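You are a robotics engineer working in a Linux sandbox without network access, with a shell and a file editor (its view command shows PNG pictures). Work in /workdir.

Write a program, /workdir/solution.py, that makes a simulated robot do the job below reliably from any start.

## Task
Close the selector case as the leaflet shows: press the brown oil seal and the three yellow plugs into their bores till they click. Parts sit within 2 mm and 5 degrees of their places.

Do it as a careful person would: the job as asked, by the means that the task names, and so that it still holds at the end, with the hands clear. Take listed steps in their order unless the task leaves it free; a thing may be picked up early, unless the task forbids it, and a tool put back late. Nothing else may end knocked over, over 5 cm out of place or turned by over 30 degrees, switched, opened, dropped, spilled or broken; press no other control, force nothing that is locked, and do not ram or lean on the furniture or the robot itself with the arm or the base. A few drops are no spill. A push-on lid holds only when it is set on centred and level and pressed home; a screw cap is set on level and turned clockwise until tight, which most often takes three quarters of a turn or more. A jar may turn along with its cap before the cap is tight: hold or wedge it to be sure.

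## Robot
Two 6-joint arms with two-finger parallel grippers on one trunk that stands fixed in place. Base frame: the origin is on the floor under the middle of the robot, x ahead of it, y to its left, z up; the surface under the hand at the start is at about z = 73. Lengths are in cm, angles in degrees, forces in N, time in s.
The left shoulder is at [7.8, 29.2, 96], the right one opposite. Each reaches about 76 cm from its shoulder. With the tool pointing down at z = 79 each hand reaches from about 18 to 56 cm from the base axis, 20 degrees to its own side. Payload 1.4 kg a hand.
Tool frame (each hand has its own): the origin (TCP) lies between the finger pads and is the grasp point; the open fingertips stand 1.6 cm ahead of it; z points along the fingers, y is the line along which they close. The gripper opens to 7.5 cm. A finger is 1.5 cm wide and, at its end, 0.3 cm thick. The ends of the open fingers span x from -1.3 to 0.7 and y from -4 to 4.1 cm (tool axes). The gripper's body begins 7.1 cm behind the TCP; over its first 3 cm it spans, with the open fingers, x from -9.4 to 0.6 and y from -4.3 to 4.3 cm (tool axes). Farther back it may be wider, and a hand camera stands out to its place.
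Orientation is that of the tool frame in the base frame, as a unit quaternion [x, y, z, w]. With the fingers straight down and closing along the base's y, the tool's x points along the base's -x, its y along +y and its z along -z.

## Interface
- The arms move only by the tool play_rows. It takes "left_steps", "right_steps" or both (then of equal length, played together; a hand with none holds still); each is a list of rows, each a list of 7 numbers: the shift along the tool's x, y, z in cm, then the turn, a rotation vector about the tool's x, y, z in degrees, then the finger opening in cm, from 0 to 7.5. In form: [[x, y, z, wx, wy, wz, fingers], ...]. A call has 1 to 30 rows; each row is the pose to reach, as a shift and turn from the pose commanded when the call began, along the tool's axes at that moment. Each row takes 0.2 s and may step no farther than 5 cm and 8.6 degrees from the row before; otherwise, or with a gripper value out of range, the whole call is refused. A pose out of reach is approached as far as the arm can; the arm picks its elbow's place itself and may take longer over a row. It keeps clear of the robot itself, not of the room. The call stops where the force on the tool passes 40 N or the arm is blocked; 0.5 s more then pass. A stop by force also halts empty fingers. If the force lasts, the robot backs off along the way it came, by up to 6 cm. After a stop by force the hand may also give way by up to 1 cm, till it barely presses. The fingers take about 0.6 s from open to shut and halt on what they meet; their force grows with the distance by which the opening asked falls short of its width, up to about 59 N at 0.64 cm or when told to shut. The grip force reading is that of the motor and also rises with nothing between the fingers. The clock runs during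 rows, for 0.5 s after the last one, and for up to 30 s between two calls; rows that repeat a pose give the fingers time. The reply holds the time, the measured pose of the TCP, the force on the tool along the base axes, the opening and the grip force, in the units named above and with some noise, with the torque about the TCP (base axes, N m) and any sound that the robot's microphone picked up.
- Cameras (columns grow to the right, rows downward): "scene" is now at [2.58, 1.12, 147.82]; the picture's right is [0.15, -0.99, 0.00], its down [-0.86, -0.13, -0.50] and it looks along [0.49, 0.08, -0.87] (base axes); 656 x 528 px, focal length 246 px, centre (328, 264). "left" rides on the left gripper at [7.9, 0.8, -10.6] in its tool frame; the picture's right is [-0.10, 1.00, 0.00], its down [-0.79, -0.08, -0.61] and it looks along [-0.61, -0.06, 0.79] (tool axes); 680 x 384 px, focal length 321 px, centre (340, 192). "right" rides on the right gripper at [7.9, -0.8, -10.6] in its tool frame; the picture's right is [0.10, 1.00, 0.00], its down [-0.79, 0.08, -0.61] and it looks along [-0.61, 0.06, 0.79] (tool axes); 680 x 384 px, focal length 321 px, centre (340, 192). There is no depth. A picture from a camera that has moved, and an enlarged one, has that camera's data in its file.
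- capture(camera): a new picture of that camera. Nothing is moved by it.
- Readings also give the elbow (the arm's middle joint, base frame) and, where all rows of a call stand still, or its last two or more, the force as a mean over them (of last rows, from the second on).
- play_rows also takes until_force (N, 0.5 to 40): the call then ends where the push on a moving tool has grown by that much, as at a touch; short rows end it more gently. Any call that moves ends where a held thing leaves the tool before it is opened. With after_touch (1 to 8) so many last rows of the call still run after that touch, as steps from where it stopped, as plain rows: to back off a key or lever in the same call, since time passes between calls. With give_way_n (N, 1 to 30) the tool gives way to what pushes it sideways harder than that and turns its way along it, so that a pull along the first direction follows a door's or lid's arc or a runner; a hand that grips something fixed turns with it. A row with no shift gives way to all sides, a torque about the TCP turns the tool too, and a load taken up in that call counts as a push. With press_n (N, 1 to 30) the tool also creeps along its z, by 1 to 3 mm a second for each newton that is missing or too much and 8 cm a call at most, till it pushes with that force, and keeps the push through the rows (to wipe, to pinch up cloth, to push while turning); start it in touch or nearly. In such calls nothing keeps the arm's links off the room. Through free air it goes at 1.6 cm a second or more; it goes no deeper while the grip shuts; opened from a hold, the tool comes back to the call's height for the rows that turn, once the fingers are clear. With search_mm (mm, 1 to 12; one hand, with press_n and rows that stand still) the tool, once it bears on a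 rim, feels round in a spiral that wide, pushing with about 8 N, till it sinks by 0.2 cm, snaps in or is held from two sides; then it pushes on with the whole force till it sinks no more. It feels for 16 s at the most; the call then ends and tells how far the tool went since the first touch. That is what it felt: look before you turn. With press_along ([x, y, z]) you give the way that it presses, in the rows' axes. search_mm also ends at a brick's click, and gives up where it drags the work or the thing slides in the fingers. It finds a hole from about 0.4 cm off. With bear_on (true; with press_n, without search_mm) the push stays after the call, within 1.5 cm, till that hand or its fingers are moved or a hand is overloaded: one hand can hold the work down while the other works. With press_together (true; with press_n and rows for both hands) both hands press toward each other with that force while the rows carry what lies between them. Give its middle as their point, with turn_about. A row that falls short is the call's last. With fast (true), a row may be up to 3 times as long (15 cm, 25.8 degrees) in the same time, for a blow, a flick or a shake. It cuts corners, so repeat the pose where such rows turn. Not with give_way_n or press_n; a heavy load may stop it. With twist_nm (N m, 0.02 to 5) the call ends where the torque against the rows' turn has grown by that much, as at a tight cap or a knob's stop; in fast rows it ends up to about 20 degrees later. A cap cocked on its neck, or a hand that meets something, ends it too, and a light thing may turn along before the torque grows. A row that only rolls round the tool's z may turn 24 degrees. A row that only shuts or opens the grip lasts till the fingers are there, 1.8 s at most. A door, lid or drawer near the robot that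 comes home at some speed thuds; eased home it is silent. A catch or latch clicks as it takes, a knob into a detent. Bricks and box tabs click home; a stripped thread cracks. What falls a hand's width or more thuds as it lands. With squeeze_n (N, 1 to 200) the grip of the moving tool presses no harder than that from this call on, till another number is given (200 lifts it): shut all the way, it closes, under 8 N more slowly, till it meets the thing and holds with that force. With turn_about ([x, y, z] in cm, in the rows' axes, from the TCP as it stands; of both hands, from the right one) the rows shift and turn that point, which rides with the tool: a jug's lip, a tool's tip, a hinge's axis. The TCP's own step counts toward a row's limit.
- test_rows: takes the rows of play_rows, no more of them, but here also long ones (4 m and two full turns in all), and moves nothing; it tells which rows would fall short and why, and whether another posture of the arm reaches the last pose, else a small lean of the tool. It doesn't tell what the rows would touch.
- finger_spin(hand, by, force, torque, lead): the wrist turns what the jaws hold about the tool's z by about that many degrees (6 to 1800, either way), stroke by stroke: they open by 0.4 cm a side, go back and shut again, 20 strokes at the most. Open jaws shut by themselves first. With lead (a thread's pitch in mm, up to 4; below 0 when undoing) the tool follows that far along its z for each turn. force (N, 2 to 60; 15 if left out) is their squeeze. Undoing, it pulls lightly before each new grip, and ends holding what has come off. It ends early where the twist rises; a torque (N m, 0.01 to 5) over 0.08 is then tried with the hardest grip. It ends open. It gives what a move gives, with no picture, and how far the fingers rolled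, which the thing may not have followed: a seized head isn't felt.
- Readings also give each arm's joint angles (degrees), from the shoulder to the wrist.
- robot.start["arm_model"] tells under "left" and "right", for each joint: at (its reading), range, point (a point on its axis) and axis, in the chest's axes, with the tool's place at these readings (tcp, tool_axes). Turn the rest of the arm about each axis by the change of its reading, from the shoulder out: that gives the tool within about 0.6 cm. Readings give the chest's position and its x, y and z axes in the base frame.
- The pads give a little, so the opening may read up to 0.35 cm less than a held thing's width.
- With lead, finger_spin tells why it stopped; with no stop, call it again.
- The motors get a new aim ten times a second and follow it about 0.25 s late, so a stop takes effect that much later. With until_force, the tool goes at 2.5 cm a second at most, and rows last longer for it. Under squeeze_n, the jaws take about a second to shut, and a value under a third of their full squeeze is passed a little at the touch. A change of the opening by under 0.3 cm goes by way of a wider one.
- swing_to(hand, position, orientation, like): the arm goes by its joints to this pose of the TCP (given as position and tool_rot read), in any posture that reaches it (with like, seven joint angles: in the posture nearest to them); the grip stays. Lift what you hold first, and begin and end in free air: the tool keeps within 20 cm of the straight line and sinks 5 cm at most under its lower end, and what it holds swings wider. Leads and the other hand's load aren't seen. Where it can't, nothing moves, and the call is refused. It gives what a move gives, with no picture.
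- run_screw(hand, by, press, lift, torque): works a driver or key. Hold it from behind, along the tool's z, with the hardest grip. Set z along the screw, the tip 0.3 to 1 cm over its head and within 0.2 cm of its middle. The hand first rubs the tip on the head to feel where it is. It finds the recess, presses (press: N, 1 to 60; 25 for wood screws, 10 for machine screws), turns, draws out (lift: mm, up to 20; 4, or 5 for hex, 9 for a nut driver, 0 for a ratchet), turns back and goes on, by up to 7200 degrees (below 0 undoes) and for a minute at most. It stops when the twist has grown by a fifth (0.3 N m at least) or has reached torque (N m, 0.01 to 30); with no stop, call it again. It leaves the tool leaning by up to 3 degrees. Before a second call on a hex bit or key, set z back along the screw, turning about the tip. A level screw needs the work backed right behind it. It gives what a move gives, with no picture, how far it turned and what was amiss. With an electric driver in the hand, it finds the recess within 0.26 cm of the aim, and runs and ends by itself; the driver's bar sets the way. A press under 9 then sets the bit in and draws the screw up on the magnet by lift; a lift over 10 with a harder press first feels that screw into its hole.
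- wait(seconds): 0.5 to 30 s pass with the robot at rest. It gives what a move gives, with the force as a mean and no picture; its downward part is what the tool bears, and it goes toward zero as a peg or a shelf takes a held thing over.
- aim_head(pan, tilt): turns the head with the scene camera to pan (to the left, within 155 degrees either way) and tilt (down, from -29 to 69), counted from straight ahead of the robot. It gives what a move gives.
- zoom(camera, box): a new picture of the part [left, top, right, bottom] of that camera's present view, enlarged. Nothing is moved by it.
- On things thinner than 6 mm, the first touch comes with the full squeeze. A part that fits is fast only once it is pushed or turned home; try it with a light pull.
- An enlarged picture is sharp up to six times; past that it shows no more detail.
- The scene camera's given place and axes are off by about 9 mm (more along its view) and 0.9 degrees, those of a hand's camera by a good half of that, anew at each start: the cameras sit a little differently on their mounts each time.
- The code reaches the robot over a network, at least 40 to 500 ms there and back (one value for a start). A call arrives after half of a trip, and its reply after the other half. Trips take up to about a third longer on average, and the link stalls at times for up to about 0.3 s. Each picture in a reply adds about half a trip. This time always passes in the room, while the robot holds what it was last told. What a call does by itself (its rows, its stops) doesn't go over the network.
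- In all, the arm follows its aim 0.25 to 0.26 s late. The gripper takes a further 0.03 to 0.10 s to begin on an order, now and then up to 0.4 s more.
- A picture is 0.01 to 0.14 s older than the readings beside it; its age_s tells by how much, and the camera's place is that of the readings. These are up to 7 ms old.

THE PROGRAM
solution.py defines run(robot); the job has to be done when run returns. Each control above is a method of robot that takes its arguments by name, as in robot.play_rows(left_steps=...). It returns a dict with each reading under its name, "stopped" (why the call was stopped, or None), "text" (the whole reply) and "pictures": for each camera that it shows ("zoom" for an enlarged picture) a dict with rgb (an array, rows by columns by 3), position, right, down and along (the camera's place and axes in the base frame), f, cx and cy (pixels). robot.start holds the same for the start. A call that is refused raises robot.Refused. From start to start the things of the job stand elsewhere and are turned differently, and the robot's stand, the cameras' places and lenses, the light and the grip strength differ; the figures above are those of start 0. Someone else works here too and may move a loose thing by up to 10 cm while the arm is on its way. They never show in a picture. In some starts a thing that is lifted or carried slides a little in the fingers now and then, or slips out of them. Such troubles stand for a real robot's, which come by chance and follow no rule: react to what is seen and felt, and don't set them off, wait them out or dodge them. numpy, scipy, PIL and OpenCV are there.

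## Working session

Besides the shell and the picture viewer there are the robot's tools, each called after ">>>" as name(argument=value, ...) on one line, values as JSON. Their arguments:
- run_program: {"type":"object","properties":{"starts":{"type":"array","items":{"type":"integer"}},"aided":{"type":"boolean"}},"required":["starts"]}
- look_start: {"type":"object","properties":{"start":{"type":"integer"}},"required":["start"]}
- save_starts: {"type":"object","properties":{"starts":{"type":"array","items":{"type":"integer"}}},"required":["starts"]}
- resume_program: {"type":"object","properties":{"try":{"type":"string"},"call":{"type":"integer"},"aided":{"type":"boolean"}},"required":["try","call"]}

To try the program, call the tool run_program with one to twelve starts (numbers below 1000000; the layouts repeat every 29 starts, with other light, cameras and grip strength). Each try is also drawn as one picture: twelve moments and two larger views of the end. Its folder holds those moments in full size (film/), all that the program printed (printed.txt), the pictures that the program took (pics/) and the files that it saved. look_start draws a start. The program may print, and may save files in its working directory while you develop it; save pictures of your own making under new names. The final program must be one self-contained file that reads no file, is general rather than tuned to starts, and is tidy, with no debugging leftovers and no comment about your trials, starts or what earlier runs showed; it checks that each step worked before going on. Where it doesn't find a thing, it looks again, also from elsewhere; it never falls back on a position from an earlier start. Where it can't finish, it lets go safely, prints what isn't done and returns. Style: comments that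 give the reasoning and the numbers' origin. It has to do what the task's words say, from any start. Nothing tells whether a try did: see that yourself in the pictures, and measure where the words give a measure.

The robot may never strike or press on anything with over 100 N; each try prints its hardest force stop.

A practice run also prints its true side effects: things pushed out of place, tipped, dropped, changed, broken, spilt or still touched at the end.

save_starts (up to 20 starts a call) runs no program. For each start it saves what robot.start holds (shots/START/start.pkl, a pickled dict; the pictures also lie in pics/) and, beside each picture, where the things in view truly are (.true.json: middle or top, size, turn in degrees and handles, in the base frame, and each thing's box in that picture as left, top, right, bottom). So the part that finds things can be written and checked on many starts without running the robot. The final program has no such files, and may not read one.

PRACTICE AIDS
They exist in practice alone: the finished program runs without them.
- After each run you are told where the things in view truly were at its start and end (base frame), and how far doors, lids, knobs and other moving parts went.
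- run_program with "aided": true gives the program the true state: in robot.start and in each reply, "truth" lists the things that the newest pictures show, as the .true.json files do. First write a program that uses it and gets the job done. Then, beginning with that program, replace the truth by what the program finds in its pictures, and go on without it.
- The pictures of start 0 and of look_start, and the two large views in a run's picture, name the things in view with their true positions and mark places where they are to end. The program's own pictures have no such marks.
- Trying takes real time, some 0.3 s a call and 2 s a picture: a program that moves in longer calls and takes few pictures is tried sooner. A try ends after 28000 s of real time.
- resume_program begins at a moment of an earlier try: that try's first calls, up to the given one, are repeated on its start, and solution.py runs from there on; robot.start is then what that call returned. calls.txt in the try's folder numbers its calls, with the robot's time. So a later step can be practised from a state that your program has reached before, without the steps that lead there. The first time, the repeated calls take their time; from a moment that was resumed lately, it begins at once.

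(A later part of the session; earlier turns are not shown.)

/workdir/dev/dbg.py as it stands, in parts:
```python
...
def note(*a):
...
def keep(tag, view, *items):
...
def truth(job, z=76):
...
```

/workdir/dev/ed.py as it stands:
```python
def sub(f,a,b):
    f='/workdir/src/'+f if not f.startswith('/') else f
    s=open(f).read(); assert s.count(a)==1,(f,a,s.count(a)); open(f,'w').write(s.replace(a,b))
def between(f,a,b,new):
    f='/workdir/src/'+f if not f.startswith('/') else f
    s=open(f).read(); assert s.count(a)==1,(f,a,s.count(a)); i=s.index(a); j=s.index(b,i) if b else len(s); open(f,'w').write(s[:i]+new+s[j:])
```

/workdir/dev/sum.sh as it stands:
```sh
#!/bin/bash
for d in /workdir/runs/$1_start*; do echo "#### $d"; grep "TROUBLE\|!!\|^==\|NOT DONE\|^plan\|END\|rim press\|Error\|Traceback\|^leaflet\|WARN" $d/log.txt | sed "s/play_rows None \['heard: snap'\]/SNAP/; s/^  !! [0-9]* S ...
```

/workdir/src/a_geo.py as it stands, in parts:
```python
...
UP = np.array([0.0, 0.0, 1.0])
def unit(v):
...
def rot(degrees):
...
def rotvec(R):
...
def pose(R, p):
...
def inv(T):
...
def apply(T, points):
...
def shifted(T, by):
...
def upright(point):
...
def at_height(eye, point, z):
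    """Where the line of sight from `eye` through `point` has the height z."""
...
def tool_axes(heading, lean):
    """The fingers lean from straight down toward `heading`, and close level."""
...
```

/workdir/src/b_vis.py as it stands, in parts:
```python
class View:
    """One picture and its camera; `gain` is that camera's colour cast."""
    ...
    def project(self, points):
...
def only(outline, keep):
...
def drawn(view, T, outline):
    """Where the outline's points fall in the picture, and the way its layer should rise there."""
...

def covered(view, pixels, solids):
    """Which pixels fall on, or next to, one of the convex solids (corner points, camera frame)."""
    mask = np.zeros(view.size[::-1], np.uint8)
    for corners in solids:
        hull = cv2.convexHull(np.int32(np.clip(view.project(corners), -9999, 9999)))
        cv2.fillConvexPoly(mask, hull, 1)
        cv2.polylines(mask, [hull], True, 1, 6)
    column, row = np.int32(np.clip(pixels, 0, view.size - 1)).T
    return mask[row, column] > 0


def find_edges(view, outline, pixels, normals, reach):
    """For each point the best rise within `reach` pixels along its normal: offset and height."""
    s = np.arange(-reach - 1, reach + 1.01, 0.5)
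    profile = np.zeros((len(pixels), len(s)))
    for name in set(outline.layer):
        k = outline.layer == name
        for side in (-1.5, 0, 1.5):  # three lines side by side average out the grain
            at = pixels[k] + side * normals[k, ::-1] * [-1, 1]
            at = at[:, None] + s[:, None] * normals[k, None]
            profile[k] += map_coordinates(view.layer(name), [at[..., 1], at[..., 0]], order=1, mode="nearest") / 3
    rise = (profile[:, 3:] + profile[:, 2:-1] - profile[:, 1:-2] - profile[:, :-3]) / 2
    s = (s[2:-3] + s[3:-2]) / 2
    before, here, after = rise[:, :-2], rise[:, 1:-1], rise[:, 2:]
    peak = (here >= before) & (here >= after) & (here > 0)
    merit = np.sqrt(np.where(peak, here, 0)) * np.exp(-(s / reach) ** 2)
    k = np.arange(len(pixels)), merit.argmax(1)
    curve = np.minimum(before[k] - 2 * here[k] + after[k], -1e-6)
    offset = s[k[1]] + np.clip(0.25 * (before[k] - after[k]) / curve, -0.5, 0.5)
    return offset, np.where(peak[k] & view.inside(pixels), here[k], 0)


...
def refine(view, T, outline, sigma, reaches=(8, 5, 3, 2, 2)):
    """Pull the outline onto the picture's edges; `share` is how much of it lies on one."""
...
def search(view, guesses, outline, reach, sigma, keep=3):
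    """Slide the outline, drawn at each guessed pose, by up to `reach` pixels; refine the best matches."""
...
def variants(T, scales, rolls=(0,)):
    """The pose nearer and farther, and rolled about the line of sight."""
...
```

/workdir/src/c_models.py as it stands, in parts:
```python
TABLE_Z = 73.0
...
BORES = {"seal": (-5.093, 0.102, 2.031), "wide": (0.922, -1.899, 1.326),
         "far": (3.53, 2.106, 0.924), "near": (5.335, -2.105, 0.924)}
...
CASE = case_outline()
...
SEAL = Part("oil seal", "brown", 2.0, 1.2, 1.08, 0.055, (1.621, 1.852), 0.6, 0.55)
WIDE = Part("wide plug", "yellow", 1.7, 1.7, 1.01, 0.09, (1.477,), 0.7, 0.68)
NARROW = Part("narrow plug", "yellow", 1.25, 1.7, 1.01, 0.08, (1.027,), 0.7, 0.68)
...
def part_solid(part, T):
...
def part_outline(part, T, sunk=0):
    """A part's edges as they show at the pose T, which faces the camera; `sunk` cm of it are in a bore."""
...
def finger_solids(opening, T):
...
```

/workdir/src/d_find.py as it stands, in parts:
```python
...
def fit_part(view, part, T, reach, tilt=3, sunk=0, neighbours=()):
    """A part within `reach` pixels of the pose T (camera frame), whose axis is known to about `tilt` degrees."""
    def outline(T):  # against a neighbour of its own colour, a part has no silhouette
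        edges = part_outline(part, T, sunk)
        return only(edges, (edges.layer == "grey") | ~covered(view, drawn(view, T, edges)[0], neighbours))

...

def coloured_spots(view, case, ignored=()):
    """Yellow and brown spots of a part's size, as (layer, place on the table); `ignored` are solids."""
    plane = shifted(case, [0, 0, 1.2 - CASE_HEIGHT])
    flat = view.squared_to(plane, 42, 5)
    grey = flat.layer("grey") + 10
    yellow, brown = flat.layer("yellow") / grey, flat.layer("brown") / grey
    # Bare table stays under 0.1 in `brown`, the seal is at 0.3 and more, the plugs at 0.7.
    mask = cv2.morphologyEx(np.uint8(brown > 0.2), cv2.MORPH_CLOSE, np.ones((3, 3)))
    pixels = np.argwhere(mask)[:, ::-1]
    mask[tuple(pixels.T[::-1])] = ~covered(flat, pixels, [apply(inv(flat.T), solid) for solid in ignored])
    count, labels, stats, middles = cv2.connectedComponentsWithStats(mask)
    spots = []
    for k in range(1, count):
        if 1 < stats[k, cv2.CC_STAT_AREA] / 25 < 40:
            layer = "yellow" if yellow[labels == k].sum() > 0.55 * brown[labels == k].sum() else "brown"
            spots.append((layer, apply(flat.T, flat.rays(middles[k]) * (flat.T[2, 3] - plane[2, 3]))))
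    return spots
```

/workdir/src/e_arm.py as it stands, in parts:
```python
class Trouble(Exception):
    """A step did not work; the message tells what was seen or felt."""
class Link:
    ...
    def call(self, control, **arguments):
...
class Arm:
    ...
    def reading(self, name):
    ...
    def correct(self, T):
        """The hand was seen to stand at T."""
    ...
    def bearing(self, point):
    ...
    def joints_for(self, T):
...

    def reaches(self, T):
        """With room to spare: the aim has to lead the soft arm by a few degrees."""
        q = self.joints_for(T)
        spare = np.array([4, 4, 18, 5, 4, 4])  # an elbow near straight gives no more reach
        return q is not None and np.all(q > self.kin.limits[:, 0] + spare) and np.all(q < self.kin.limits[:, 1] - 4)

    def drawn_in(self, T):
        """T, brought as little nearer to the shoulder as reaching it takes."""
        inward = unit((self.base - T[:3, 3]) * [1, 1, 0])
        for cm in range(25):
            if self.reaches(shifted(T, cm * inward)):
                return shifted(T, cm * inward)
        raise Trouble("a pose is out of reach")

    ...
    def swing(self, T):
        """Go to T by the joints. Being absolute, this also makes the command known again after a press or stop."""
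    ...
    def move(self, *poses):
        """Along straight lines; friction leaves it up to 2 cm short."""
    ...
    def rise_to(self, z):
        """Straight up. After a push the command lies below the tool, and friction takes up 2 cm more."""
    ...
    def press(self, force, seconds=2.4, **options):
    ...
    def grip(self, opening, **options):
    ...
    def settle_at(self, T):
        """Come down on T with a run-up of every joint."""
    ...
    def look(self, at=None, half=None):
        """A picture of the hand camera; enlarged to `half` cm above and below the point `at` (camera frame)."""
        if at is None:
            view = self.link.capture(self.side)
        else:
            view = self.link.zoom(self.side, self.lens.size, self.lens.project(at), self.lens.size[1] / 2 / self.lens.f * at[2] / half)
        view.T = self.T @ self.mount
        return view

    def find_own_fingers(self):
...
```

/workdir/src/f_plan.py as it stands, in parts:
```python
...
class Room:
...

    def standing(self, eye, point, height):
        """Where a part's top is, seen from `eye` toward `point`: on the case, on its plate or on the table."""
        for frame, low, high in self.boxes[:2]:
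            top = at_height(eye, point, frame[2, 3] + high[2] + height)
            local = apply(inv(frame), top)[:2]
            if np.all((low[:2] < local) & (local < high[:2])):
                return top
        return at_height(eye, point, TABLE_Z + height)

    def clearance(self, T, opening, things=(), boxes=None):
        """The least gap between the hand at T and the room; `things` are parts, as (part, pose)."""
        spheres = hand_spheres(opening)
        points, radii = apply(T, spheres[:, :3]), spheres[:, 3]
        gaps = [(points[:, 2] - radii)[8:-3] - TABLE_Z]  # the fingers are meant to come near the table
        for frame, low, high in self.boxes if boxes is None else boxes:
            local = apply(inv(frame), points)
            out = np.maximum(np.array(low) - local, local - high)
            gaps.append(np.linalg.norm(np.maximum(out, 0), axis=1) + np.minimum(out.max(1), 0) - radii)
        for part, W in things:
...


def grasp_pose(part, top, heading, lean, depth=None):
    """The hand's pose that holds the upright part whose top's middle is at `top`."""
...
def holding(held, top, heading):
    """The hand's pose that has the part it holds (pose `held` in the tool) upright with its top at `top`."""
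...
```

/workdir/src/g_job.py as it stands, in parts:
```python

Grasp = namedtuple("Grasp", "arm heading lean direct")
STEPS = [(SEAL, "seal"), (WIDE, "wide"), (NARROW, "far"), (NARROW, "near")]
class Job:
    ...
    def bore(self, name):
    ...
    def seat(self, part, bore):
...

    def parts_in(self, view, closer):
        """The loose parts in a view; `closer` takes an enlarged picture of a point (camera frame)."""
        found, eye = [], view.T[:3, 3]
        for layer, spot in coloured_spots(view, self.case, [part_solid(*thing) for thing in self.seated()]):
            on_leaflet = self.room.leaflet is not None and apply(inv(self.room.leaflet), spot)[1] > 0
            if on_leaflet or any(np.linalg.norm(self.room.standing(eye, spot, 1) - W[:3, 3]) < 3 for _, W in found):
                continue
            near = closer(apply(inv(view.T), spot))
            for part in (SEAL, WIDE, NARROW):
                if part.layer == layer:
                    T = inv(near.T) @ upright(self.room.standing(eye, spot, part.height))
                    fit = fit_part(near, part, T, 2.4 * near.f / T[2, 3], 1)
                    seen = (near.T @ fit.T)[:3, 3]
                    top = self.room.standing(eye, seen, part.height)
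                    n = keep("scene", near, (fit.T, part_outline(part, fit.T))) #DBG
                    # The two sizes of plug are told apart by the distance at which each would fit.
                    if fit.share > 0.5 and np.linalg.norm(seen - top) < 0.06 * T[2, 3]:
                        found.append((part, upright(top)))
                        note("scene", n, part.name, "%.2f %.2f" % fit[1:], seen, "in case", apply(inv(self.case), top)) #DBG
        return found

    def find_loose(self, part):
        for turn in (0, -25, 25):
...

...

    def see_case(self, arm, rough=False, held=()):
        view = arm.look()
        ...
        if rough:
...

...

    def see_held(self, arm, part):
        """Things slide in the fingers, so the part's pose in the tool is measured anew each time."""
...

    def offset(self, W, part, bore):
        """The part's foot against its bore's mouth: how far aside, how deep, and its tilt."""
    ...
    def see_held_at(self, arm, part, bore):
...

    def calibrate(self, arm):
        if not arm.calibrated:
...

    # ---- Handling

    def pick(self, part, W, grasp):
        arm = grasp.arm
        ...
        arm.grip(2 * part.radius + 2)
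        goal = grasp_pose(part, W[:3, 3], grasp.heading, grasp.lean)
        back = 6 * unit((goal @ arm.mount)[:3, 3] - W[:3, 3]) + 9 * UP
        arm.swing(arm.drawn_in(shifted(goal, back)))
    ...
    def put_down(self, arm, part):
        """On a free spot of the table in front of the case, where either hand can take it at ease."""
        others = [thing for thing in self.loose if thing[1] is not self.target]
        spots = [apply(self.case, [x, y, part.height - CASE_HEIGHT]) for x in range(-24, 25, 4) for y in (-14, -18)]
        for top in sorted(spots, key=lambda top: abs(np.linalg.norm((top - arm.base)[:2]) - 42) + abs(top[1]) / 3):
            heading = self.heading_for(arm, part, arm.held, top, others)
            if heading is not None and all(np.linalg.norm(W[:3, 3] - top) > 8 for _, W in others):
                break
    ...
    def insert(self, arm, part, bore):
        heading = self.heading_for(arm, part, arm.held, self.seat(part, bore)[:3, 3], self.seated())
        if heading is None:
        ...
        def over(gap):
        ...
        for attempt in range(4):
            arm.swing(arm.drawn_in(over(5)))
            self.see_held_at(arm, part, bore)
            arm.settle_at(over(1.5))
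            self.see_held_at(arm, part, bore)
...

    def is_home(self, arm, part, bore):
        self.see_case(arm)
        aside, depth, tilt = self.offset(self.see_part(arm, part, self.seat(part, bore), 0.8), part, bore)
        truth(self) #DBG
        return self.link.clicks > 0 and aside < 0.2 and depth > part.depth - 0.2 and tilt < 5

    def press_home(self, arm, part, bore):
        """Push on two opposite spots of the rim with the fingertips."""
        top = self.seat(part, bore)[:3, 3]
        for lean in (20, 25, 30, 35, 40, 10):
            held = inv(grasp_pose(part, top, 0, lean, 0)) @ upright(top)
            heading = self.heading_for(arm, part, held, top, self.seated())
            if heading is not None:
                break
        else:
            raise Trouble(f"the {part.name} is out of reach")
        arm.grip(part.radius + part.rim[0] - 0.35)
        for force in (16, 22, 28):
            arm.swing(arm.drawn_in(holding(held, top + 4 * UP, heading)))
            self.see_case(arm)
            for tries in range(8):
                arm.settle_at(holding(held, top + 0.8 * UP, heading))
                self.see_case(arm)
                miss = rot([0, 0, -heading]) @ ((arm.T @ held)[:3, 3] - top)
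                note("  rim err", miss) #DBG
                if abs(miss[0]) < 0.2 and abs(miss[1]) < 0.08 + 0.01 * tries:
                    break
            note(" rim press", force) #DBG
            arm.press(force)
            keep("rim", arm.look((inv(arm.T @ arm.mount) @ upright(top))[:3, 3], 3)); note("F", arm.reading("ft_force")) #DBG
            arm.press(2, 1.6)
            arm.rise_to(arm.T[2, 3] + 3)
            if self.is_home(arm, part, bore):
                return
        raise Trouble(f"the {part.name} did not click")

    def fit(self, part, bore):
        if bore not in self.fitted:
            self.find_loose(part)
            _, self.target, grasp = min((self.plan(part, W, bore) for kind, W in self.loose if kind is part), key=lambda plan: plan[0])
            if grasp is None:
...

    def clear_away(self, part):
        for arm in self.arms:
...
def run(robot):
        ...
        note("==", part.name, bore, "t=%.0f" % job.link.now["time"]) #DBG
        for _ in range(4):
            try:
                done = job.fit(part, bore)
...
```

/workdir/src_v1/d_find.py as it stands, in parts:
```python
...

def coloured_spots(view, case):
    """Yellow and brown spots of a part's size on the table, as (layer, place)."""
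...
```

```bash
cd /workdir/dev; python - <<'E'
from ed import *
between('e_arm.py','    def reaches(self, T):','    def drawn_in','''    def strain(self, T):
        """0 where T is reached at ease, rising as the elbow straightens, infinite out of reach.

        The elbow is straight at 14 degrees; near there the arm sways and its force reading blows up."""
        q = self.joints_for(T)
        if q is None or q[2] < 30 or np.any(np.abs(q - self.kin.limits.T) < 4):
            return math.inf
        return max(0, 58 - q[2]) / 8

''')
sub('e_arm.py','if self.reaches(shifted(T, cm * inward)):','if self.strain(shifted(T, cm * inward)) < 3:')
sub('e_arm.py','''        if at is None:
            view = self.link.capture''','''        if self.q[2] < 38:
            self.link.call("wait", seconds=2)
        if at is None:
            view = self.link.capture''')
between('b_vis.py','def covered(','def find_edges','''def silhouettes(view, solids):
    """A mask of the convex solids (corner points, camera frame), three pixels wider all round."""
    mask = np.zeros(view.size[::-1], np.uint8)
    for corners in solids:
        hull = cv2.convexHull(np.int32(np.clip(view.project(corners), -9999, 9999)))
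        cv2.fillConvexPoly(mask, hull, 1)
        cv2.polylines(mask, [hull], True, 1, 6)
    return mask > 0


def covered(view, T, outline, solids):
    column, row = np.int32(np.clip(drawn(view, T, outline)[0], 0, view.size - 1)).T
    return silhouettes(view, solids)[row, column]


def painted_over(view, solids):
    """The view with these solids (base frame) in the table's grey."""
    rgb = view.rgb.copy()
    rgb[silhouettes(view, [apply(inv(view.T), corners) for corners in solids])] = np.median(rgb) * view.gain
    return View(rgb, view.f, view.centre, view.T, view.gain)


''')
sub('d_find.py','covered(view, drawn(view, T, edges)[0], neighbours)','covered(view, T, edges, neighbours)')
sub('d_find.py','def coloured_spots(view, case, ignored=()):','def coloured_spots(view, case):')
sub('d_find.py','; `ignored` are solids."""','."""')
between('d_find.py','    pixels = np.argwhere(mask)','    count, labels','')
between('f_plan.py','    def standing(','    def clearance','''    def standing(self, eye, seen, part):
        """Where the top of a part that was seen at `seen` is: on the case, on its plate or on the table."""
        places = [at_height(eye, seen, TABLE_Z + part.height)]
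        for frame, low, high in self.boxes[:2]:
            top = at_height(eye, seen, frame[2, 3] + high[2] + part.height)
            local = apply(inv(frame), top)[:2]
            if np.all((low[:2] < local) & (local < high[:2])):
                places = [top] + places * (high[2] == 0)  # a look over the case may end behind it
        return min(places, key=lambda top: np.linalg.norm(top - seen))

''')
between('g_job.py','    def parts_in(','    def find_loose','''    def parts_in(self, view, closer):
        """The loose parts in a view; `closer` takes an enlarged picture of a point (camera frame)."""
        found, eye, seated = [], view.T[:3, 3], [part_solid(*thing) for thing in self.seated()]
        for layer, spot in coloured_spots(painted_over(view, seated), self.case):
            if self.room.leaflet is not None and apply(inv(self.room.leaflet), spot)[1] > 0:
                continue  # a drawing of a part
            near = painted_over(closer(apply(inv(view.T), spot)), seated)
            T = inv(near.T) @ upright(spot)
            for part in [part for part in (SEAL, WIDE, NARROW) if part.layer == layer]:
                fit = fit_part(near, part, T, 2.4 * near.f / T[2, 3], 1)
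                seen = (near.T @ fit.T)[:3, 3]
                top = self.room.standing(eye, seen, part)
                n = keep("scene", near, (fit.T, part_outline(part, fit.T))) #DBG
                known = any(np.linalg.norm(top - W[:3, 3]) < 2 for _, W in found + self.seated())
                # The two sizes of plug are told apart by the distance at which each would fit.
                if fit.share > 0.5 and np.linalg.norm(seen - top) < 0.06 * T[2, 3] and not known:
                    found.append((part, upright(top)))
                    note("scene", n, part.name, "%.2f %.2f" % fit[1:], seen, "in case", apply(inv(self.case), top)) #DBG
        return found

''')
between('g_job.py','    def see_case(','    def see_held(','''    def see_case(self, arm, held=()):
        """Correct the arm's pose by the case. A big correction is believed only when a second look bears it out."""
        for _ in range(4):
            view = arm.look()
            T = inv(view.T) @ self.case
            fit = search(view, variants(T, (0.94, 1, 1.06)), CASE, 30, (1, 2))
            if fit.share < 0.5:
                wider = search(view, variants(T, (0.8, 0.9, 1, 1.11, 1.24), (-6, 0, 6)), CASE, 100, (3, 5))
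                fit = max(fit, wider, key=lambda fit: fit.share)
            solids = [part_solid(part, fit.T @ inv(self.case) @ W) for part, W in self.seated()]
            solids += [part_solid(part, inv(arm.mount) @ T) for part, T in held]
            solids += finger_solids(arm.reading("width"), inv(arm.mount))
            fit = refine(view, fit.T, only(CASE, ~covered(view, fit.T, CASE, solids)), (1, 2), (3, 2, 2))
            n = keep("case", view, (fit.T, CASE)) #DBG
            if fit.share > 0.5:
                before = arm.T
                arm.correct(self.case @ inv(fit.T) @ inv(arm.mount))
                note("  case", n, "%.2f %.2f" % fit[1:], "shift", arm.shift, "twist", rotvec(arm.twist), "elbow %.0f" % arm.q[2]) #DBG
                change = inv(before) @ arm.T
                if np.linalg.norm(change[:3, 3]) < 0.8 and np.linalg.norm(rotvec(change[:3, :3])) < 1.5:
                    return
            else: note("WARN case", n, "%.2f" % fit.share) #DBG
            self.link.call("wait", seconds=1.5)
        raise Trouble(f"the {arm.side} camera does not show the case")

    def see_part(self, arm, part, W, doubt, tilt=3):
        """The pose of a part that should be within `doubt` cm of W."""
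        in_bore = any(np.linalg.norm((W[:3, 3] - self.bore(bore))[:2]) < 0.3 for bore in BORES)
        sunk = np.clip(self.case[2, 3] + part.height - W[2, 3], 0, part.depth) * in_bore
        for doubt in (doubt, 1.6 * doubt):
            camera = inv(arm.T @ arm.mount)
            T = camera @ W
            view = arm.look(T[:3, 3], part.radius + 0.6 + doubt)
            neighbours = [part_solid(kind, camera @ other) for kind, other in self.seated()
                          if np.linalg.norm((other - W)[:2, 3]) > 1]
            fit = fit_part(view, part, T, doubt * view.f / T[2, 3], tilt, sunk, neighbours)
            n = keep("part", view, (fit.T, part_outline(part, fit.T, sunk))) #DBG
            note("  part", n, "%.2f %.2f" % fit[1:], (view.T @ fit.T)[:3, 3], np.degrees((view.T @ fit.T)[:2, 2]), "in tool", (arm.mount @ fit.T)[:3, 3], np.degrees((arm.mount @ fit.T)[:3, 2])) #DBG
            if fit.share > 0.45 and abs((view.T @ fit.T - W)[2, 3]) < 1 + doubt / 4:
                return view.T @ fit.T
            note("WARN part", n, "%.2f" % fit.share) #DBG
        raise Trouble(f"the {arm.side} camera does not show the {part.name} where it should be")

''')
between('g_job.py','    def calibrate(','    # ---- Handling','''    def look_down_on(self, arm, point, up, back):
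        heading = arm.bearing(point)
        arm.swing(arm.drawn_in(pose(tool_axes(heading, 22), point + rot([0, 0, heading]) @ [-back, 0, up])))
        self.see_case(arm)

    def calibrate(self, arm):
        if not arm.calibrated:
            arm.find_own_fingers()
            self.look_down_on(arm, self.case[:3, 3], 12, 8)
            arm.calibrated = True

    # ---- Planning

    def heading_for(self, arm, part, held, top, others):
        """The cost and heading with which the arm best sets down what it holds with its top at `top`."""
        others = [(kind, W) for kind, W in others if np.linalg.norm((W[:3, 3] - top)[:2]) > 1]
        on_case, best = top[2] > self.case[2, 3], (math.inf, None)
        for turn in (0, -15, 15, -30, 30, -45, 45):
            T = holding(held, top, arm.bearing(top) + turn)
            gap = self.room.clearance(T, 2 * part.radius + 0.6, others, self.room.boxes[int(on_case):])
            if gap > (0.1 if on_case else 1.5) and abs(turn) / 30 < best[0]:
                cost = abs(turn) / 30 + max(arm.strain(shifted(T, dz * UP)) for dz in (-1.3, 2.7))
                best = min(best, (cost, arm.bearing(top) + turn), key=lambda option: option[0])
        return best

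    def plan(self, part, W, bore, arms):
        """The best grasp for the part at W, or None."""
        top = W[:3, 3]
        others = [thing for thing in self.loose + self.seated() if np.linalg.norm(thing[1][:3, 3] - top) > 2]
        options = []
        for arm in arms:
            distance = np.linalg.norm((top - arm.base)[:2])
            for lean in range(-30, 55, 5) if distance < 72 else ():
                onward = math.inf
                if 5 <= lean <= 40:
                    held = inv(grasp_pose(part, top, 0, lean)) @ upright(top)
                    onward = self.heading_for(arm, part, held, self.seat(part, bore)[:3, 3], others)[0]
                for heading in arm.bearing(top) + np.arange(-120, 121, 10):
                    T = grasp_pose(part, top, heading, lean)
                    gap = min(self.room.clearance(shifted(T, dz * UP), 2 * part.radius + 2, others) for dz in (0, 3))
                    failed = sum(old.arm is arm and abs(old.heading - heading) < 15 for old in self.tried)
                    cost = (abs(lean - 25) / 10 + abs(heading - arm.bearing(top)) / 30 + distance / 100
                            + min(onward, 5) + 3 * max(0, 2.2 - gap) + failed)
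                    if gap > 0.3:
                        options.append(Grasp(cost, arm, W, heading, lean, onward < 5))
        best = None
        for grasp in sorted(options, key=lambda grasp: grasp.cost):
            if best and grasp.cost > best.cost:
                break
            T = grasp_pose(part, top, grasp.heading, grasp.lean)
            cost = grasp.cost + grasp.arm.strain(shifted(T, 1.5 * UP))
            if cost < (best.cost if best else math.inf) and grasp.arm.strain(T) < math.inf:
                best = grasp._replace(cost=cost)
        if best: note("plan", best.arm.side, "%.0f" % best.heading, best[4:], "cost %.1f" % best.cost) #DBG
        return best

''')
sub('g_job.py','"arm heading lean direct"','"cost arm W heading lean direct"')
between('g_job.py','    def pick(self','        goal = grasp_pose(part, W[:3, 3], grasp.heading, grasp.lean)\n        arm.move(','''    def approach(self, part, bore):
        """Find the part, bring a hand's camera over it, and choose the grasp by what that shows."""
        self.find_loose(part)
        grasps = [self.plan(part, W, bore, self.arms) for kind, W in self.loose if kind is part]
        grasp = min(filter(None, grasps), key=lambda grasp: grasp.cost, default=None)
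        if grasp:
            arm = self.arm = grasp.arm
            self.calibrate(arm)
            arm.grip(2 * part.radius + 2)
            goal = grasp_pose(part, grasp.W[:3, 3], grasp.heading, grasp.lean)
            arm.swing(arm.drawn_in(shifted(goal, 6 * unit((goal @ arm.mount - grasp.W)[:3, 3]) + 9 * UP)))
            self.loose = [thing for thing in self.loose if thing[1] is not grasp.W]
            try:
                grasp = self.plan(part, self.see_part(arm, part, grasp.W, 3), bore, [arm])
            finally:
                self.tried += [grasp] if grasp else []
        if not grasp:
            raise Trouble(f"no grasp reaches the {part.name}")
        return grasp

    def pick(self, part, grasp):
        arm, W = grasp.arm, grasp.W
''')
sub('g_job.py','''        others = [thing for thing in self.loose if thing[1] is not self.target]
''','')
sub('g_job.py','''            heading = self.heading_for(arm, part, arm.held, top, others)
            if heading is not None and all(np.linalg.norm(W[:3, 3] - top) > 8 for _, W in others):''','''            cost, heading = self.heading_for(arm, part, arm.held, top, self.loose)
            if cost < 2 and all(np.linalg.norm(W[:3, 3] - top) > 8 for _, W in self.loose):''')
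sub('g_job.py','heading = self.heading_for(arm, part, arm.held, self.seat(part, bore)[:3, 3], self.seated())','_, heading = self.heading_for(arm, part, arm.held, self.seat(part, bore)[:3, 3], self.seated())')
sub('g_job.py','''            arm.swing(arm.drawn_in(over(5)))
            self.see_held_at(arm, part, bore)
''','''            arm.swing(arm.drawn_in(over(5)))
            self.see_held(arm, part)
''')
between('g_job.py','    def is_home(','    def clear_away','''    def is_home(self, arm, part, bore):
        self.look_down_on(arm, self.bore(bore), 5, 3)
        aside, depth, tilt = self.offset(self.see_part(arm, part, self.seat(part, bore), 0.8), part, bore)
        truth(self) #DBG
        return self.link.clicks > 0 and depth > part.depth - 0.25 and tilt < 5

    def press_rim(self, arm, part, bore, force):
        """Push on two opposite spots of the rim with the fingertips."""
        top, options = self.seat(part, bore)[:3, 3], []
        for lean in range(10, 45, 5):
            held = inv(grasp_pose(part, top, 0, lean, 0)) @ upright(top)
            cost, heading = self.heading_for(arm, part, held, top, self.seated())
            options.append((cost + abs(lean - 22) / 10, heading, held))
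        _, heading, held = min(options, key=lambda option: option[0])
        if heading is None:
            raise Trouble(f"the {part.name} is out of reach")
        arm.grip(part.radius + part.rim[0] - 0.35)
        arm.move(arm.drawn_in(holding(held, top + 4 * UP, heading)))
        for tries in range(8):
            arm.settle_at(holding(held, top + UP, heading))
            self.see_case(arm)
            miss = rot([0, 0, -heading]) @ ((arm.T @ held)[:3, 3] - top)
            note("  rim err", miss) #DBG
            if abs(miss[0]) < 0.2 and abs(miss[1]) < 0.08 + 0.01 * tries:
                break
        note(" rim press", force) #DBG
        arm.press(force)
        keep("rim", arm.look((inv(arm.T @ arm.mount) @ upright(top))[:3, 3], 3)); note("F", arm.reading("ft_force")) #DBG
        arm.press(2, 1.6)
        arm.rise_to(arm.T[2, 3] + 2.5)

    def fit(self, part, bore):
        if bore not in self.fitted:
            grasp = self.approach(part, bore)
            self.pick(part, grasp)
            if not grasp.direct:
                return False
            self.insert(self.arm, part, bore)
        for force in (16, 22, 28):
            if self.is_home(self.arm, part, bore):
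                return True
            self.press_rim(self.arm, part, bore, force)
        raise Trouble(f"the {part.name} did not click")

''')
sub('g_job.py','''        for _ in range(4):
            try:''','''        job.tried = []
        for _ in range(4):
            try:''')
E
./mk.sh
```

```text
(no output)
```

>>> run_program(starts=[2,4,5,6,7,10,11,12], aided=true)

```text
start 2: the program ran to its end; ended at 322 s after 216 calls; force stops 0; side effects: none; picture: runs/018_start2/film.png
truly, at the start (base frame, cm): oil seal middle [50.6, 20.9, 73.6], turned -10.0 degrees; wide bore plug middle [45.1, 0.6, 73.8], turned 1.0 degrees; narrow bore plug middle [46.7, 13.5, 73.8], turned -176.0 degrees; narrow bore plug middle [40.2, 4.4, 73.8], turned -108.0 degrees; star knob middle [52.8, 40.7, 74.0], turned -90.0 degrees; star knob middle [60.3, 40.7, 74.0], turned -90.0 degrees
truly, at the end (base frame, cm): oil seal middle [58.7, 6.2, 80.5], turned -22.0 degrees; wide bore plug middle [56.7, 0.2, 80.7], turned 7.0 degrees; narrow bore plug middle [56.5, -4.2, 80.6], turned 163.0 degrees; narrow bore plug middle [60.7, -2.4, 80.6], turned -128.0 degrees; star knob middle [52.8, 40.7, 74.0], turned -90.0 degrees
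truly, parts that move: yellow tilting fixture turns from 0 (shut) to 40 (open) degrees: -0 at the start, -0 to -0 on the way, -0 at the end

start 4: the program ran to its end; ended at 392 s after 251 calls; force stops 0; side effects: none; picture: runs/018_start4/film.png
truly, at the start (base frame, cm): oil seal middle [36.9, 8.5, 73.6], turned 57.0 degrees; wide bore plug middle [64.5, 15.9, 73.8], turned 83.0 degrees; narrow bore plug middle [54.7, -29.1, 73.8], turned 54.0 degrees; narrow bore plug middle [43.1, -20.8, 73.8], turned -33.0 degrees; star knob middle [47.8, 35.7, 74.0], turned -90.0 degrees
truly, at the end (base frame, cm): oil seal middle [53.7, 1.2, 80.5], turned 34.0 degrees; wide bore plug middle [51.7, -4.8, 80.7], turned 60.0 degrees; narrow bore plug middle [51.5, -9.2, 80.7], turned 79.0 degrees; narrow bore plug middle [55.7, -7.4, 80.6], turned -22.0 degrees; star knob middle [47.8, 35.7, 74.0], turned -90.0 degrees; star knob middle [55.3, 35.7, 74.0], turned -90.0 degrees
TROUBLE the left camera does not show the oil seal where it should be

start 5: the program ran to its end; ended at 263 s after 198 calls; force stops 0; side effects: none; picture: runs/018_start5/film.png
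truly, at the start (base frame, cm): oil seal middle [35.5, -15.7, 73.6], turned -157.0 degrees; wide bore plug middle [23.5, -26.9, 73.8], turned -27.0 degrees; narrow bore plug middle [44.4, -46.6, 73.8], turned -78.0 degrees; narrow bore plug middle [55.9, -38.4, 73.8], turned -32.0 degrees; star knob middle [62.6, -5.0, 74.0], turned -135.0 degrees
truly, at the end (base frame, cm): oil seal middle [42.4, -33.6, 80.5], turned 170.0 degrees; wide bore plug middle [36.7, -36.4, 80.7], turned -116.0 degrees; narrow bore plug middle [33.5, -39.4, 80.7], turned -73.0 degrees; narrow bore plug middle [37.7, -41.1, 80.6], turned -80.0 degrees

start 6: the program ran to its end; ended at 378 s after 209 calls; force stops 0; side effects: none; picture: runs/018_start6/film.png
truly, at the start (base frame, cm): oil seal middle [35.9, -7.4, 73.6], turned 77.0 degrees; wide bore plug middle [51.7, 14.8, 73.8], turned 99.0 degrees; narrow bore plug middle [52.2, -34.0, 73.8], turned -158.0 degrees; narrow bore plug middle [56.6, -24.9, 73.8], turned 154.0 degrees; star knob middle [47.8, 30.7, 74.0], turned -90.0 degrees; leaflet middle [73.4, -4.7, 86.3], turned -84.0 degrees
truly, at the end (base frame, cm): oil seal middle [53.7, -3.8, 80.5], turned 70.0 degrees; wide bore plug middle [51.7, -9.8, 80.7], turned 78.0 degrees; narrow bore plug middle [55.7, -12.4, 80.6], turned -132.0 degrees; narrow bore plug middle [51.5, -14.2, 80.7], turned 107.0 degrees; star knob middle [47.8, 30.7, 74.0], turned -90.0 degrees; star knob middle [55.3, 30.7, 74.0], turned -90.0 degrees
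truly, parts that move: yellow tilting fixture turns from 0 (shut) to 40 (open) degrees: -0 at the start, -0 to -0 on the way, -0 at the end

start 7: the program ran to its end; ended at 307 s after 208 calls; force stops 0; side effects: none; picture: runs/018_start7/film.png
truly, at the start (base frame, cm): oil seal middle [42.6, 22.8, 73.6], turned 23.0 degrees; wide bore plug middle [64.9, 16.2, 73.8], turned 76.0 degrees; narrow bore plug middle [55.2, -20.2, 73.8], turned -19.0 degrees; narrow bore plug middle [53.0, -30.9, 73.8], turned 37.0 degrees; star knob middle [47.8, 35.7, 74.0], turned -90.0 degrees; star knob middle [55.3, 35.7, 74.0], turned -90.0 degrees
truly, at the end (base frame, cm): oil seal middle [53.7, 1.2, 80.5], turned 1.0 degrees; wide bore plug middle [51.7, -4.8, 80.7], turned 51.0 degrees; narrow bore plug middle [51.5, -9.2, 80.6], turned -26.0 degrees; narrow bore plug middle [55.7, -7.4, 80.6], turned 62.0 degrees; star knob middle [47.8, 35.7, 74.0], turned -90.0 degrees; star knob middle [55.3, 35.7, 74.0], turned -90.0 degrees
truly, parts that move: yellow tilting fixture turns from 0 (shut) to 40 (open) degrees: -0 at the start, -0 to -0 on the way, -0 at the end

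start 10: the program ran to its end; ended at 336 s after 231 calls; force stops 0; side effects: none; picture: runs/018_start10/film.png
truly, at the start (base frame, cm): oil seal middle [40.0, -3.1, 73.6], turned -163.0 degrees; wide bore plug middle [35.5, 20.6, 73.8], turned 88.0 degrees; narrow bore plug middle [31.7, -5.3, 73.8], turned 48.0 degrees; narrow bore plug middle [55.6, -14.0, 73.8], turned -21.0 degrees; star knob middle [47.8, 40.7, 74.0], turned -90.0 degrees; star knob middle [55.3, 40.7, 74.0], turned -90.0 degrees
truly, at the end (base frame, cm): oil seal middle [53.7, 6.2, 80.5], turned -145.0 degrees; wide bore plug middle [51.7, 0.2, 80.7], turned 72.0 degrees; narrow bore plug middle [55.7, -2.4, 80.7], turned 33.0 degrees; narrow bore plug middle [51.5, -4.2, 80.6], turned -12.0 degrees; star knob middle [47.8, 40.7, 74.0], turned -90.0 degrees
truly, parts that move: yellow tilting fixture turns from 0 (shut) to 40 (open) degrees: -0 at the start, -0 to -0 on the way, -0 at the end
TROUBLE the right camera does not show the narrow plug where it should be

start 11: the program ran to its end; ended at 329 s after 211 calls; force stops 0; side effects: none; picture: runs/018_start11/film.png
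truly, at the start (base frame, cm): oil seal middle [55.3, 24.5, 73.6], turned 77.0 degrees; wide bore plug middle [52.4, 17.4, 73.8], turned 132.0 degrees; narrow bore plug middle [45.0, 12.9, 73.8], turned -172.0 degrees; narrow bore plug middle [37.4, -12.4, 73.8], turned -118.0 degrees; star knob middle [47.8, 35.7, 74.0], turned -90.0 degrees; star knob middle [55.3, 35.7, 74.0], turned -90.0 degrees
truly, at the end (base frame, cm): oil seal middle [53.7, 1.2, 80.5], turned 20.0 degrees; wide bore plug middle [51.7, -4.8, 80.7], turned 109.0 degrees; narrow bore plug middle [51.5, -9.2, 80.6], turned 165.0 degrees; narrow bore plug middle [55.7, -7.4, 80.7], turned -124.0 degrees; star knob middle [47.8, 35.7, 74.0], turned -90.0 degrees; star knob middle [55.3, 35.7, 74.0], turned -90.0 degrees
truly, parts that move: yellow tilting fixture turns from 0 (shut) to 40 (open) degrees: -0 at the start, -0 to -0 on the way, -0 at the end

start 12: the program ran to its end; ended at 355 s after 222 calls; force stops 0; side effects: none; picture: runs/018_start12/film.png
truly, at the start (base frame, cm): oil seal middle [39.7, 11.4, 73.6], turned -171.0 degrees; wide bore plug middle [49.6, 18.6, 73.8], turned 151.0 degrees; narrow bore plug middle [60.9, -22.1, 73.8], turned 123.0 degrees; narrow bore plug middle [47.9, -24.4, 73.8], turned -161.0 degrees; star knob middle [47.8, 40.7, 74.0], turned -90.0 degrees; yellow tilting fixture middle [53.1, 61.8, 79.5], turned to -0.0 degrees (shut 0.0, open 40.0); star knob middle [55.3, 40.7, 74.0], turned -90.0 degrees
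truly, at the end (base frame, cm): oil seal middle [53.7, 6.2, 80.5], turned -169.0 degrees; wide bore plug middle [51.7, 0.2, 80.7], turned 161.0 degrees; narrow bore plug middle [51.5, -4.2, 80.6], turned 145.0 degrees; narrow bore plug middle [55.7, -2.4, 80.6], turned -139.0 degrees; star knob middle [47.8, 40.7, 74.0], turned -90.0 degrees; star knob middle [55.3, 40.7, 74.0], turned -90.0 degrees
truly, parts that move: yellow tilting fixture turns from 0 (shut) to 40 (open) degrees: -0 at the start, -0 to -0 on the way, -0 at the end
```

```bash
cd /workdir; dev/sum.sh 018
```

```text
#### /workdir/runs/018_start10
leaflet 1.00 [-7.59 13.94 -6.57] case [54.56  0.78 80.5 ] [  0.   -0.  -91.4]
== oil seal seal t=6|plan left -44 (25, True) cost 0.5|plan left -44 (25, True) cost 0.5| rim press 16|SNAP
== wide plug wide t=118|plan left -17 (25, True) cost 0.3|plan left -18 (25, True) cost 0.3|SNAP
== narrow plug far t=174|plan right 67 (30, np.True_) cost 3.1|plan right 43 (30, np.True_) cost 1.3|plan right 43 (30, True) cost 0.9|SNAP
== narrow plug near t=260|plan right 67 (25, True) cost 2.3|plan right 67 (25, True) cost 2.6|WARN part 86 0.13|WARN part 87 0.22|TROUBLE the right camera does not show the narrow plug where it should be|plan right 18 (25, True) cost 0.6|plan right 17 (25, True) cost 0.5|SNAP|END ['seal', 'wide', 'far', 'near'] t=336|
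#### /workdir/runs/018_start11
leaflet 1.00 [ 5.26 18.12 -6.54] case [52.21 -4.85 80.5 ] [  0.     0.   -90.05]
== oil seal seal t=6|plan left -7 (25, np.True_) cost 1.0|plan left 22 (30, True) cost 2.0| rim press 16|SNAP
== wide plug wide t=108|plan left -17 (35, True) cost 1.5|plan left -17 (35, True) cost 1.5|SNAP
== narrow plug far t=183|plan right 48 (25, True) cost 0.8|plan right 29 (25, True) cost 0.3|plan right 29 (25, True) cost 0.3|SNAP
== narrow plug near t=272|plan right 48 (30, True) cost 1.1|plan right 48 (30, True) cost 1.1|SNAP|END ['seal', 'wide', 'far', 'near'] t=329|
#### /workdir/runs/018_start12
leaflet 1.00 [-12.42  17.83  -6.62] case [51.65  1.12 80.5 ] [ -0.    -0.   -89.89]
== oil seal seal t=7|plan left -30 (25, True) cost 0.4|plan left -30 (25, True) cost 0.4| rim press 16|SNAP
== wide plug wide t=137|plan left -35 (25, True) cost 1.3|plan left -45 (25, True) cost 1.5|SNAP
== narrow plug far t=202|plan right 8 (25, np.True_) cost 1.0|plan right 8 (25, np.True_) cost 0.9|plan right 8 (30, True) cost 0.9|SNAP
== narrow plug near t=290|plan right 8 (25, True) cost 0.5|plan right 9 (25, True) cost 0.5|SNAP|END ['seal', 'wide', 'far', 'near'] t=355|
#### /workdir/runs/018_start2
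leaflet 1.00 [-10.02  10.93  -6.52] case [57.48  1.75 80.5 ] [ -0.     0.   -89.33]
== oil seal seal t=5|plan left -11 (30, True) cost 0.9|plan left -11 (35, True) cost 1.4| rim press 16|SNAP|  !! 61 play_rows None ['heard: pop']
== wide plug wide t=98|plan left -37 (35, True) cost 1.9|plan left -37 (35, True) cost 2.0|SNAP
== narrow plug far t=172|plan right 38 (40, True) cost 2.4|plan right 47 (40, True) cost 2.0|plan right 48 (35, np.True_) cost 1.9|SNAP
== narrow plug near t=250|plan right 38 (30, True) cost 1.6|plan right 49 (30, True) cost 1.1|SNAP|END ['seal', 'wide', 'far', 'near'] t=322|
#### /workdir/runs/018_start4
leaflet 1.00 [-2.3  16.64 -6.53] case [53.37 -3.55 80.5 ] [ -0.    -0.   -89.67]
== oil seal seal t=5|plan left -35 (30, True) cost 0.9|plan left -34 (30, True) cost 0.9|WARN part 11 0.17|WARN part 12 0.28|TROUBLE the left camera does not show the oil seal where it should be|plan left -11 (30, True) cost 1.6|plan left -10 (30, True) cost 1.6| rim press 16|SNAP
== wide plug wide t=154|plan left -13 (40, True) cost 2.1|plan left -14 (40, True) cost 2.1|SNAP
== narrow plug far t=221|plan right 1 (25, np.True_) cost 0.5|plan right 14 (25, np.True_) cost 0.4|plan right 14 (25, True) cost 0.4|SNAP
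== narrow plug near t=318|plan right 1 (25, True) cost 0.5|plan right 1 (25, True) cost 0.5|SNAP|END ['seal', 'wide', 'far', 'near'] t=392|
#### /workdir/runs/018_start5
leaflet 0.87 [10.94 18.54 -6.65] case [ 39.13 -36.11  80.5 ] [   0.      0.   -134.24]
== oil seal seal t=6|plan right 27 (25, True) cost 0.3|plan right 29 (25, True) cost 0.3| rim press 16|SNAP
== wide plug wide t=96|plan right 83 (25, True) cost 2.5|plan right 80 (25, True) cost 2.5|SNAP
== narrow plug far t=152|plan right 32 (25, True) cost 1.8|plan right -22 (5, True) cost 3.9|plan right 31 (25, True) cost 1.8|SNAP
== narrow plug near t=204|plan right -22 (5, True) cost 3.9|plan right -22 (5, True) cost 4.9|SNAP|END ['seal', 'wide', 'far', 'near'] t=263|
#### /workdir/runs/018_start6
leaflet 0.96 [-3.29 10.07 -6.65] case [ 54.39 -10.58  80.5 ] [ -0.     0.   -89.97]
== oil seal seal t=9|plan right 34 (25, True) cost 0.4|plan right 34 (25, np.True_) cost 0.7| rim press 16|SNAP
== wide plug wide t=129|plan left -20 (40, np.True_) cost 2.7|plan left -21 (40, np.True_) cost 2.4|SNAP
== narrow plug far t=227|plan right 44 (25, True) cost 1.8|plan right -7 (25, True) cost 0.5|plan right -7 (25, True) cost 0.5|SNAP
== narrow plug near t=312|plan right 44 (25, True) cost 1.8|plan right 64 (25, True) cost 2.5|SNAP|END ['seal', 'wide', 'far', 'near'] t=378|
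#### /workdir/runs/018_start7
leaflet 1.00 [ 9.72 14.26 -6.51] case [51.09 -1.9  80.5 ] [  0.     0.   -88.47]
== oil seal seal t=6|plan left -9 (25, True) cost 0.3|plan left -8 (25, np.True_) cost 0.6|WARN part 24 0.25| rim press 16|SNAP
== wide plug wide t=111|plan left -12 (35, True) cost 1.6|plan left -12 (35, True) cost 1.6|SNAP
== narrow plug far t=177|plan right 34 (25, True) cost 1.2|plan right 1 (25, True) cost 0.5|plan right 1 (25, True) cost 0.4|SNAP
== narrow plug near t=247|plan right 34 (25, True) cost 1.2|plan right 34 (25, True) cost 1.1|SNAP|END ['seal', 'wide', 'far', 'near'] t=307|
```

```bash
cd /workdir; ls; ls src dev runs | head -150; wc -l src/*.py solution.py
```

```text
dev
pics
runs
shots
solution.py
src
src_v1
start0
dev:
ba.py
ba0.pkl
ba1.pkl
ba2.py
ba3.py
cases.pkl
dbg.py
e1.py
e2.py
e3.py
e4.py
e5.py
e6.py
ed.py
fing.py
kin.py
lay.pkl
lib.py
mk.sh
mont.py
parts0.py
pk.py
rob0.py
show.py
sum.sh
t1.py
t10.py
t11.py
t12.py
t13.py
t14.py
t15.py
t2.py
t3.py
t4.py
t5.py
t6.py
t7.py
t8.py
t9.py
vis0.py
x1.py
x2.py

runs:
002_start12
003_start5
004_start0
005_start0
006_start0
007_start0
007_start4
008_start0
008_start1
008_start2
008_start3
008_start4
008_start5
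008_start6
008_start7
008_start8
008_start9
009_start10
009_start11
009_start12
009_start13
009_start14
009_start15
009_start16
009_start17
009_start18
009_start19
010_start0
010_start4
010_start7
011_start0
011_start4
012_start8
013_start8
013_start9
014_start8
014_start9
015_start0
015_start2
015_start4
015_start5
015_start6
015_start7
016_start4
017_start4
018_start10
018_start11
018_start12
018_start2
018_start4
018_start5
018_start6
018_start7

src:
a_geo.py
b_vis.py
c_models.py
d_find.py
e_arm.py
f_plan.py
g_job.py
    75 src/a_geo.py
   199 src/b_vis.py
    87 src/c_models.py
    48 src/d_find.py
   221 src/e_arm.py
    65 src/f_plan.py
   376 src/g_job.py
  1094 solution.py
  2165 total
```

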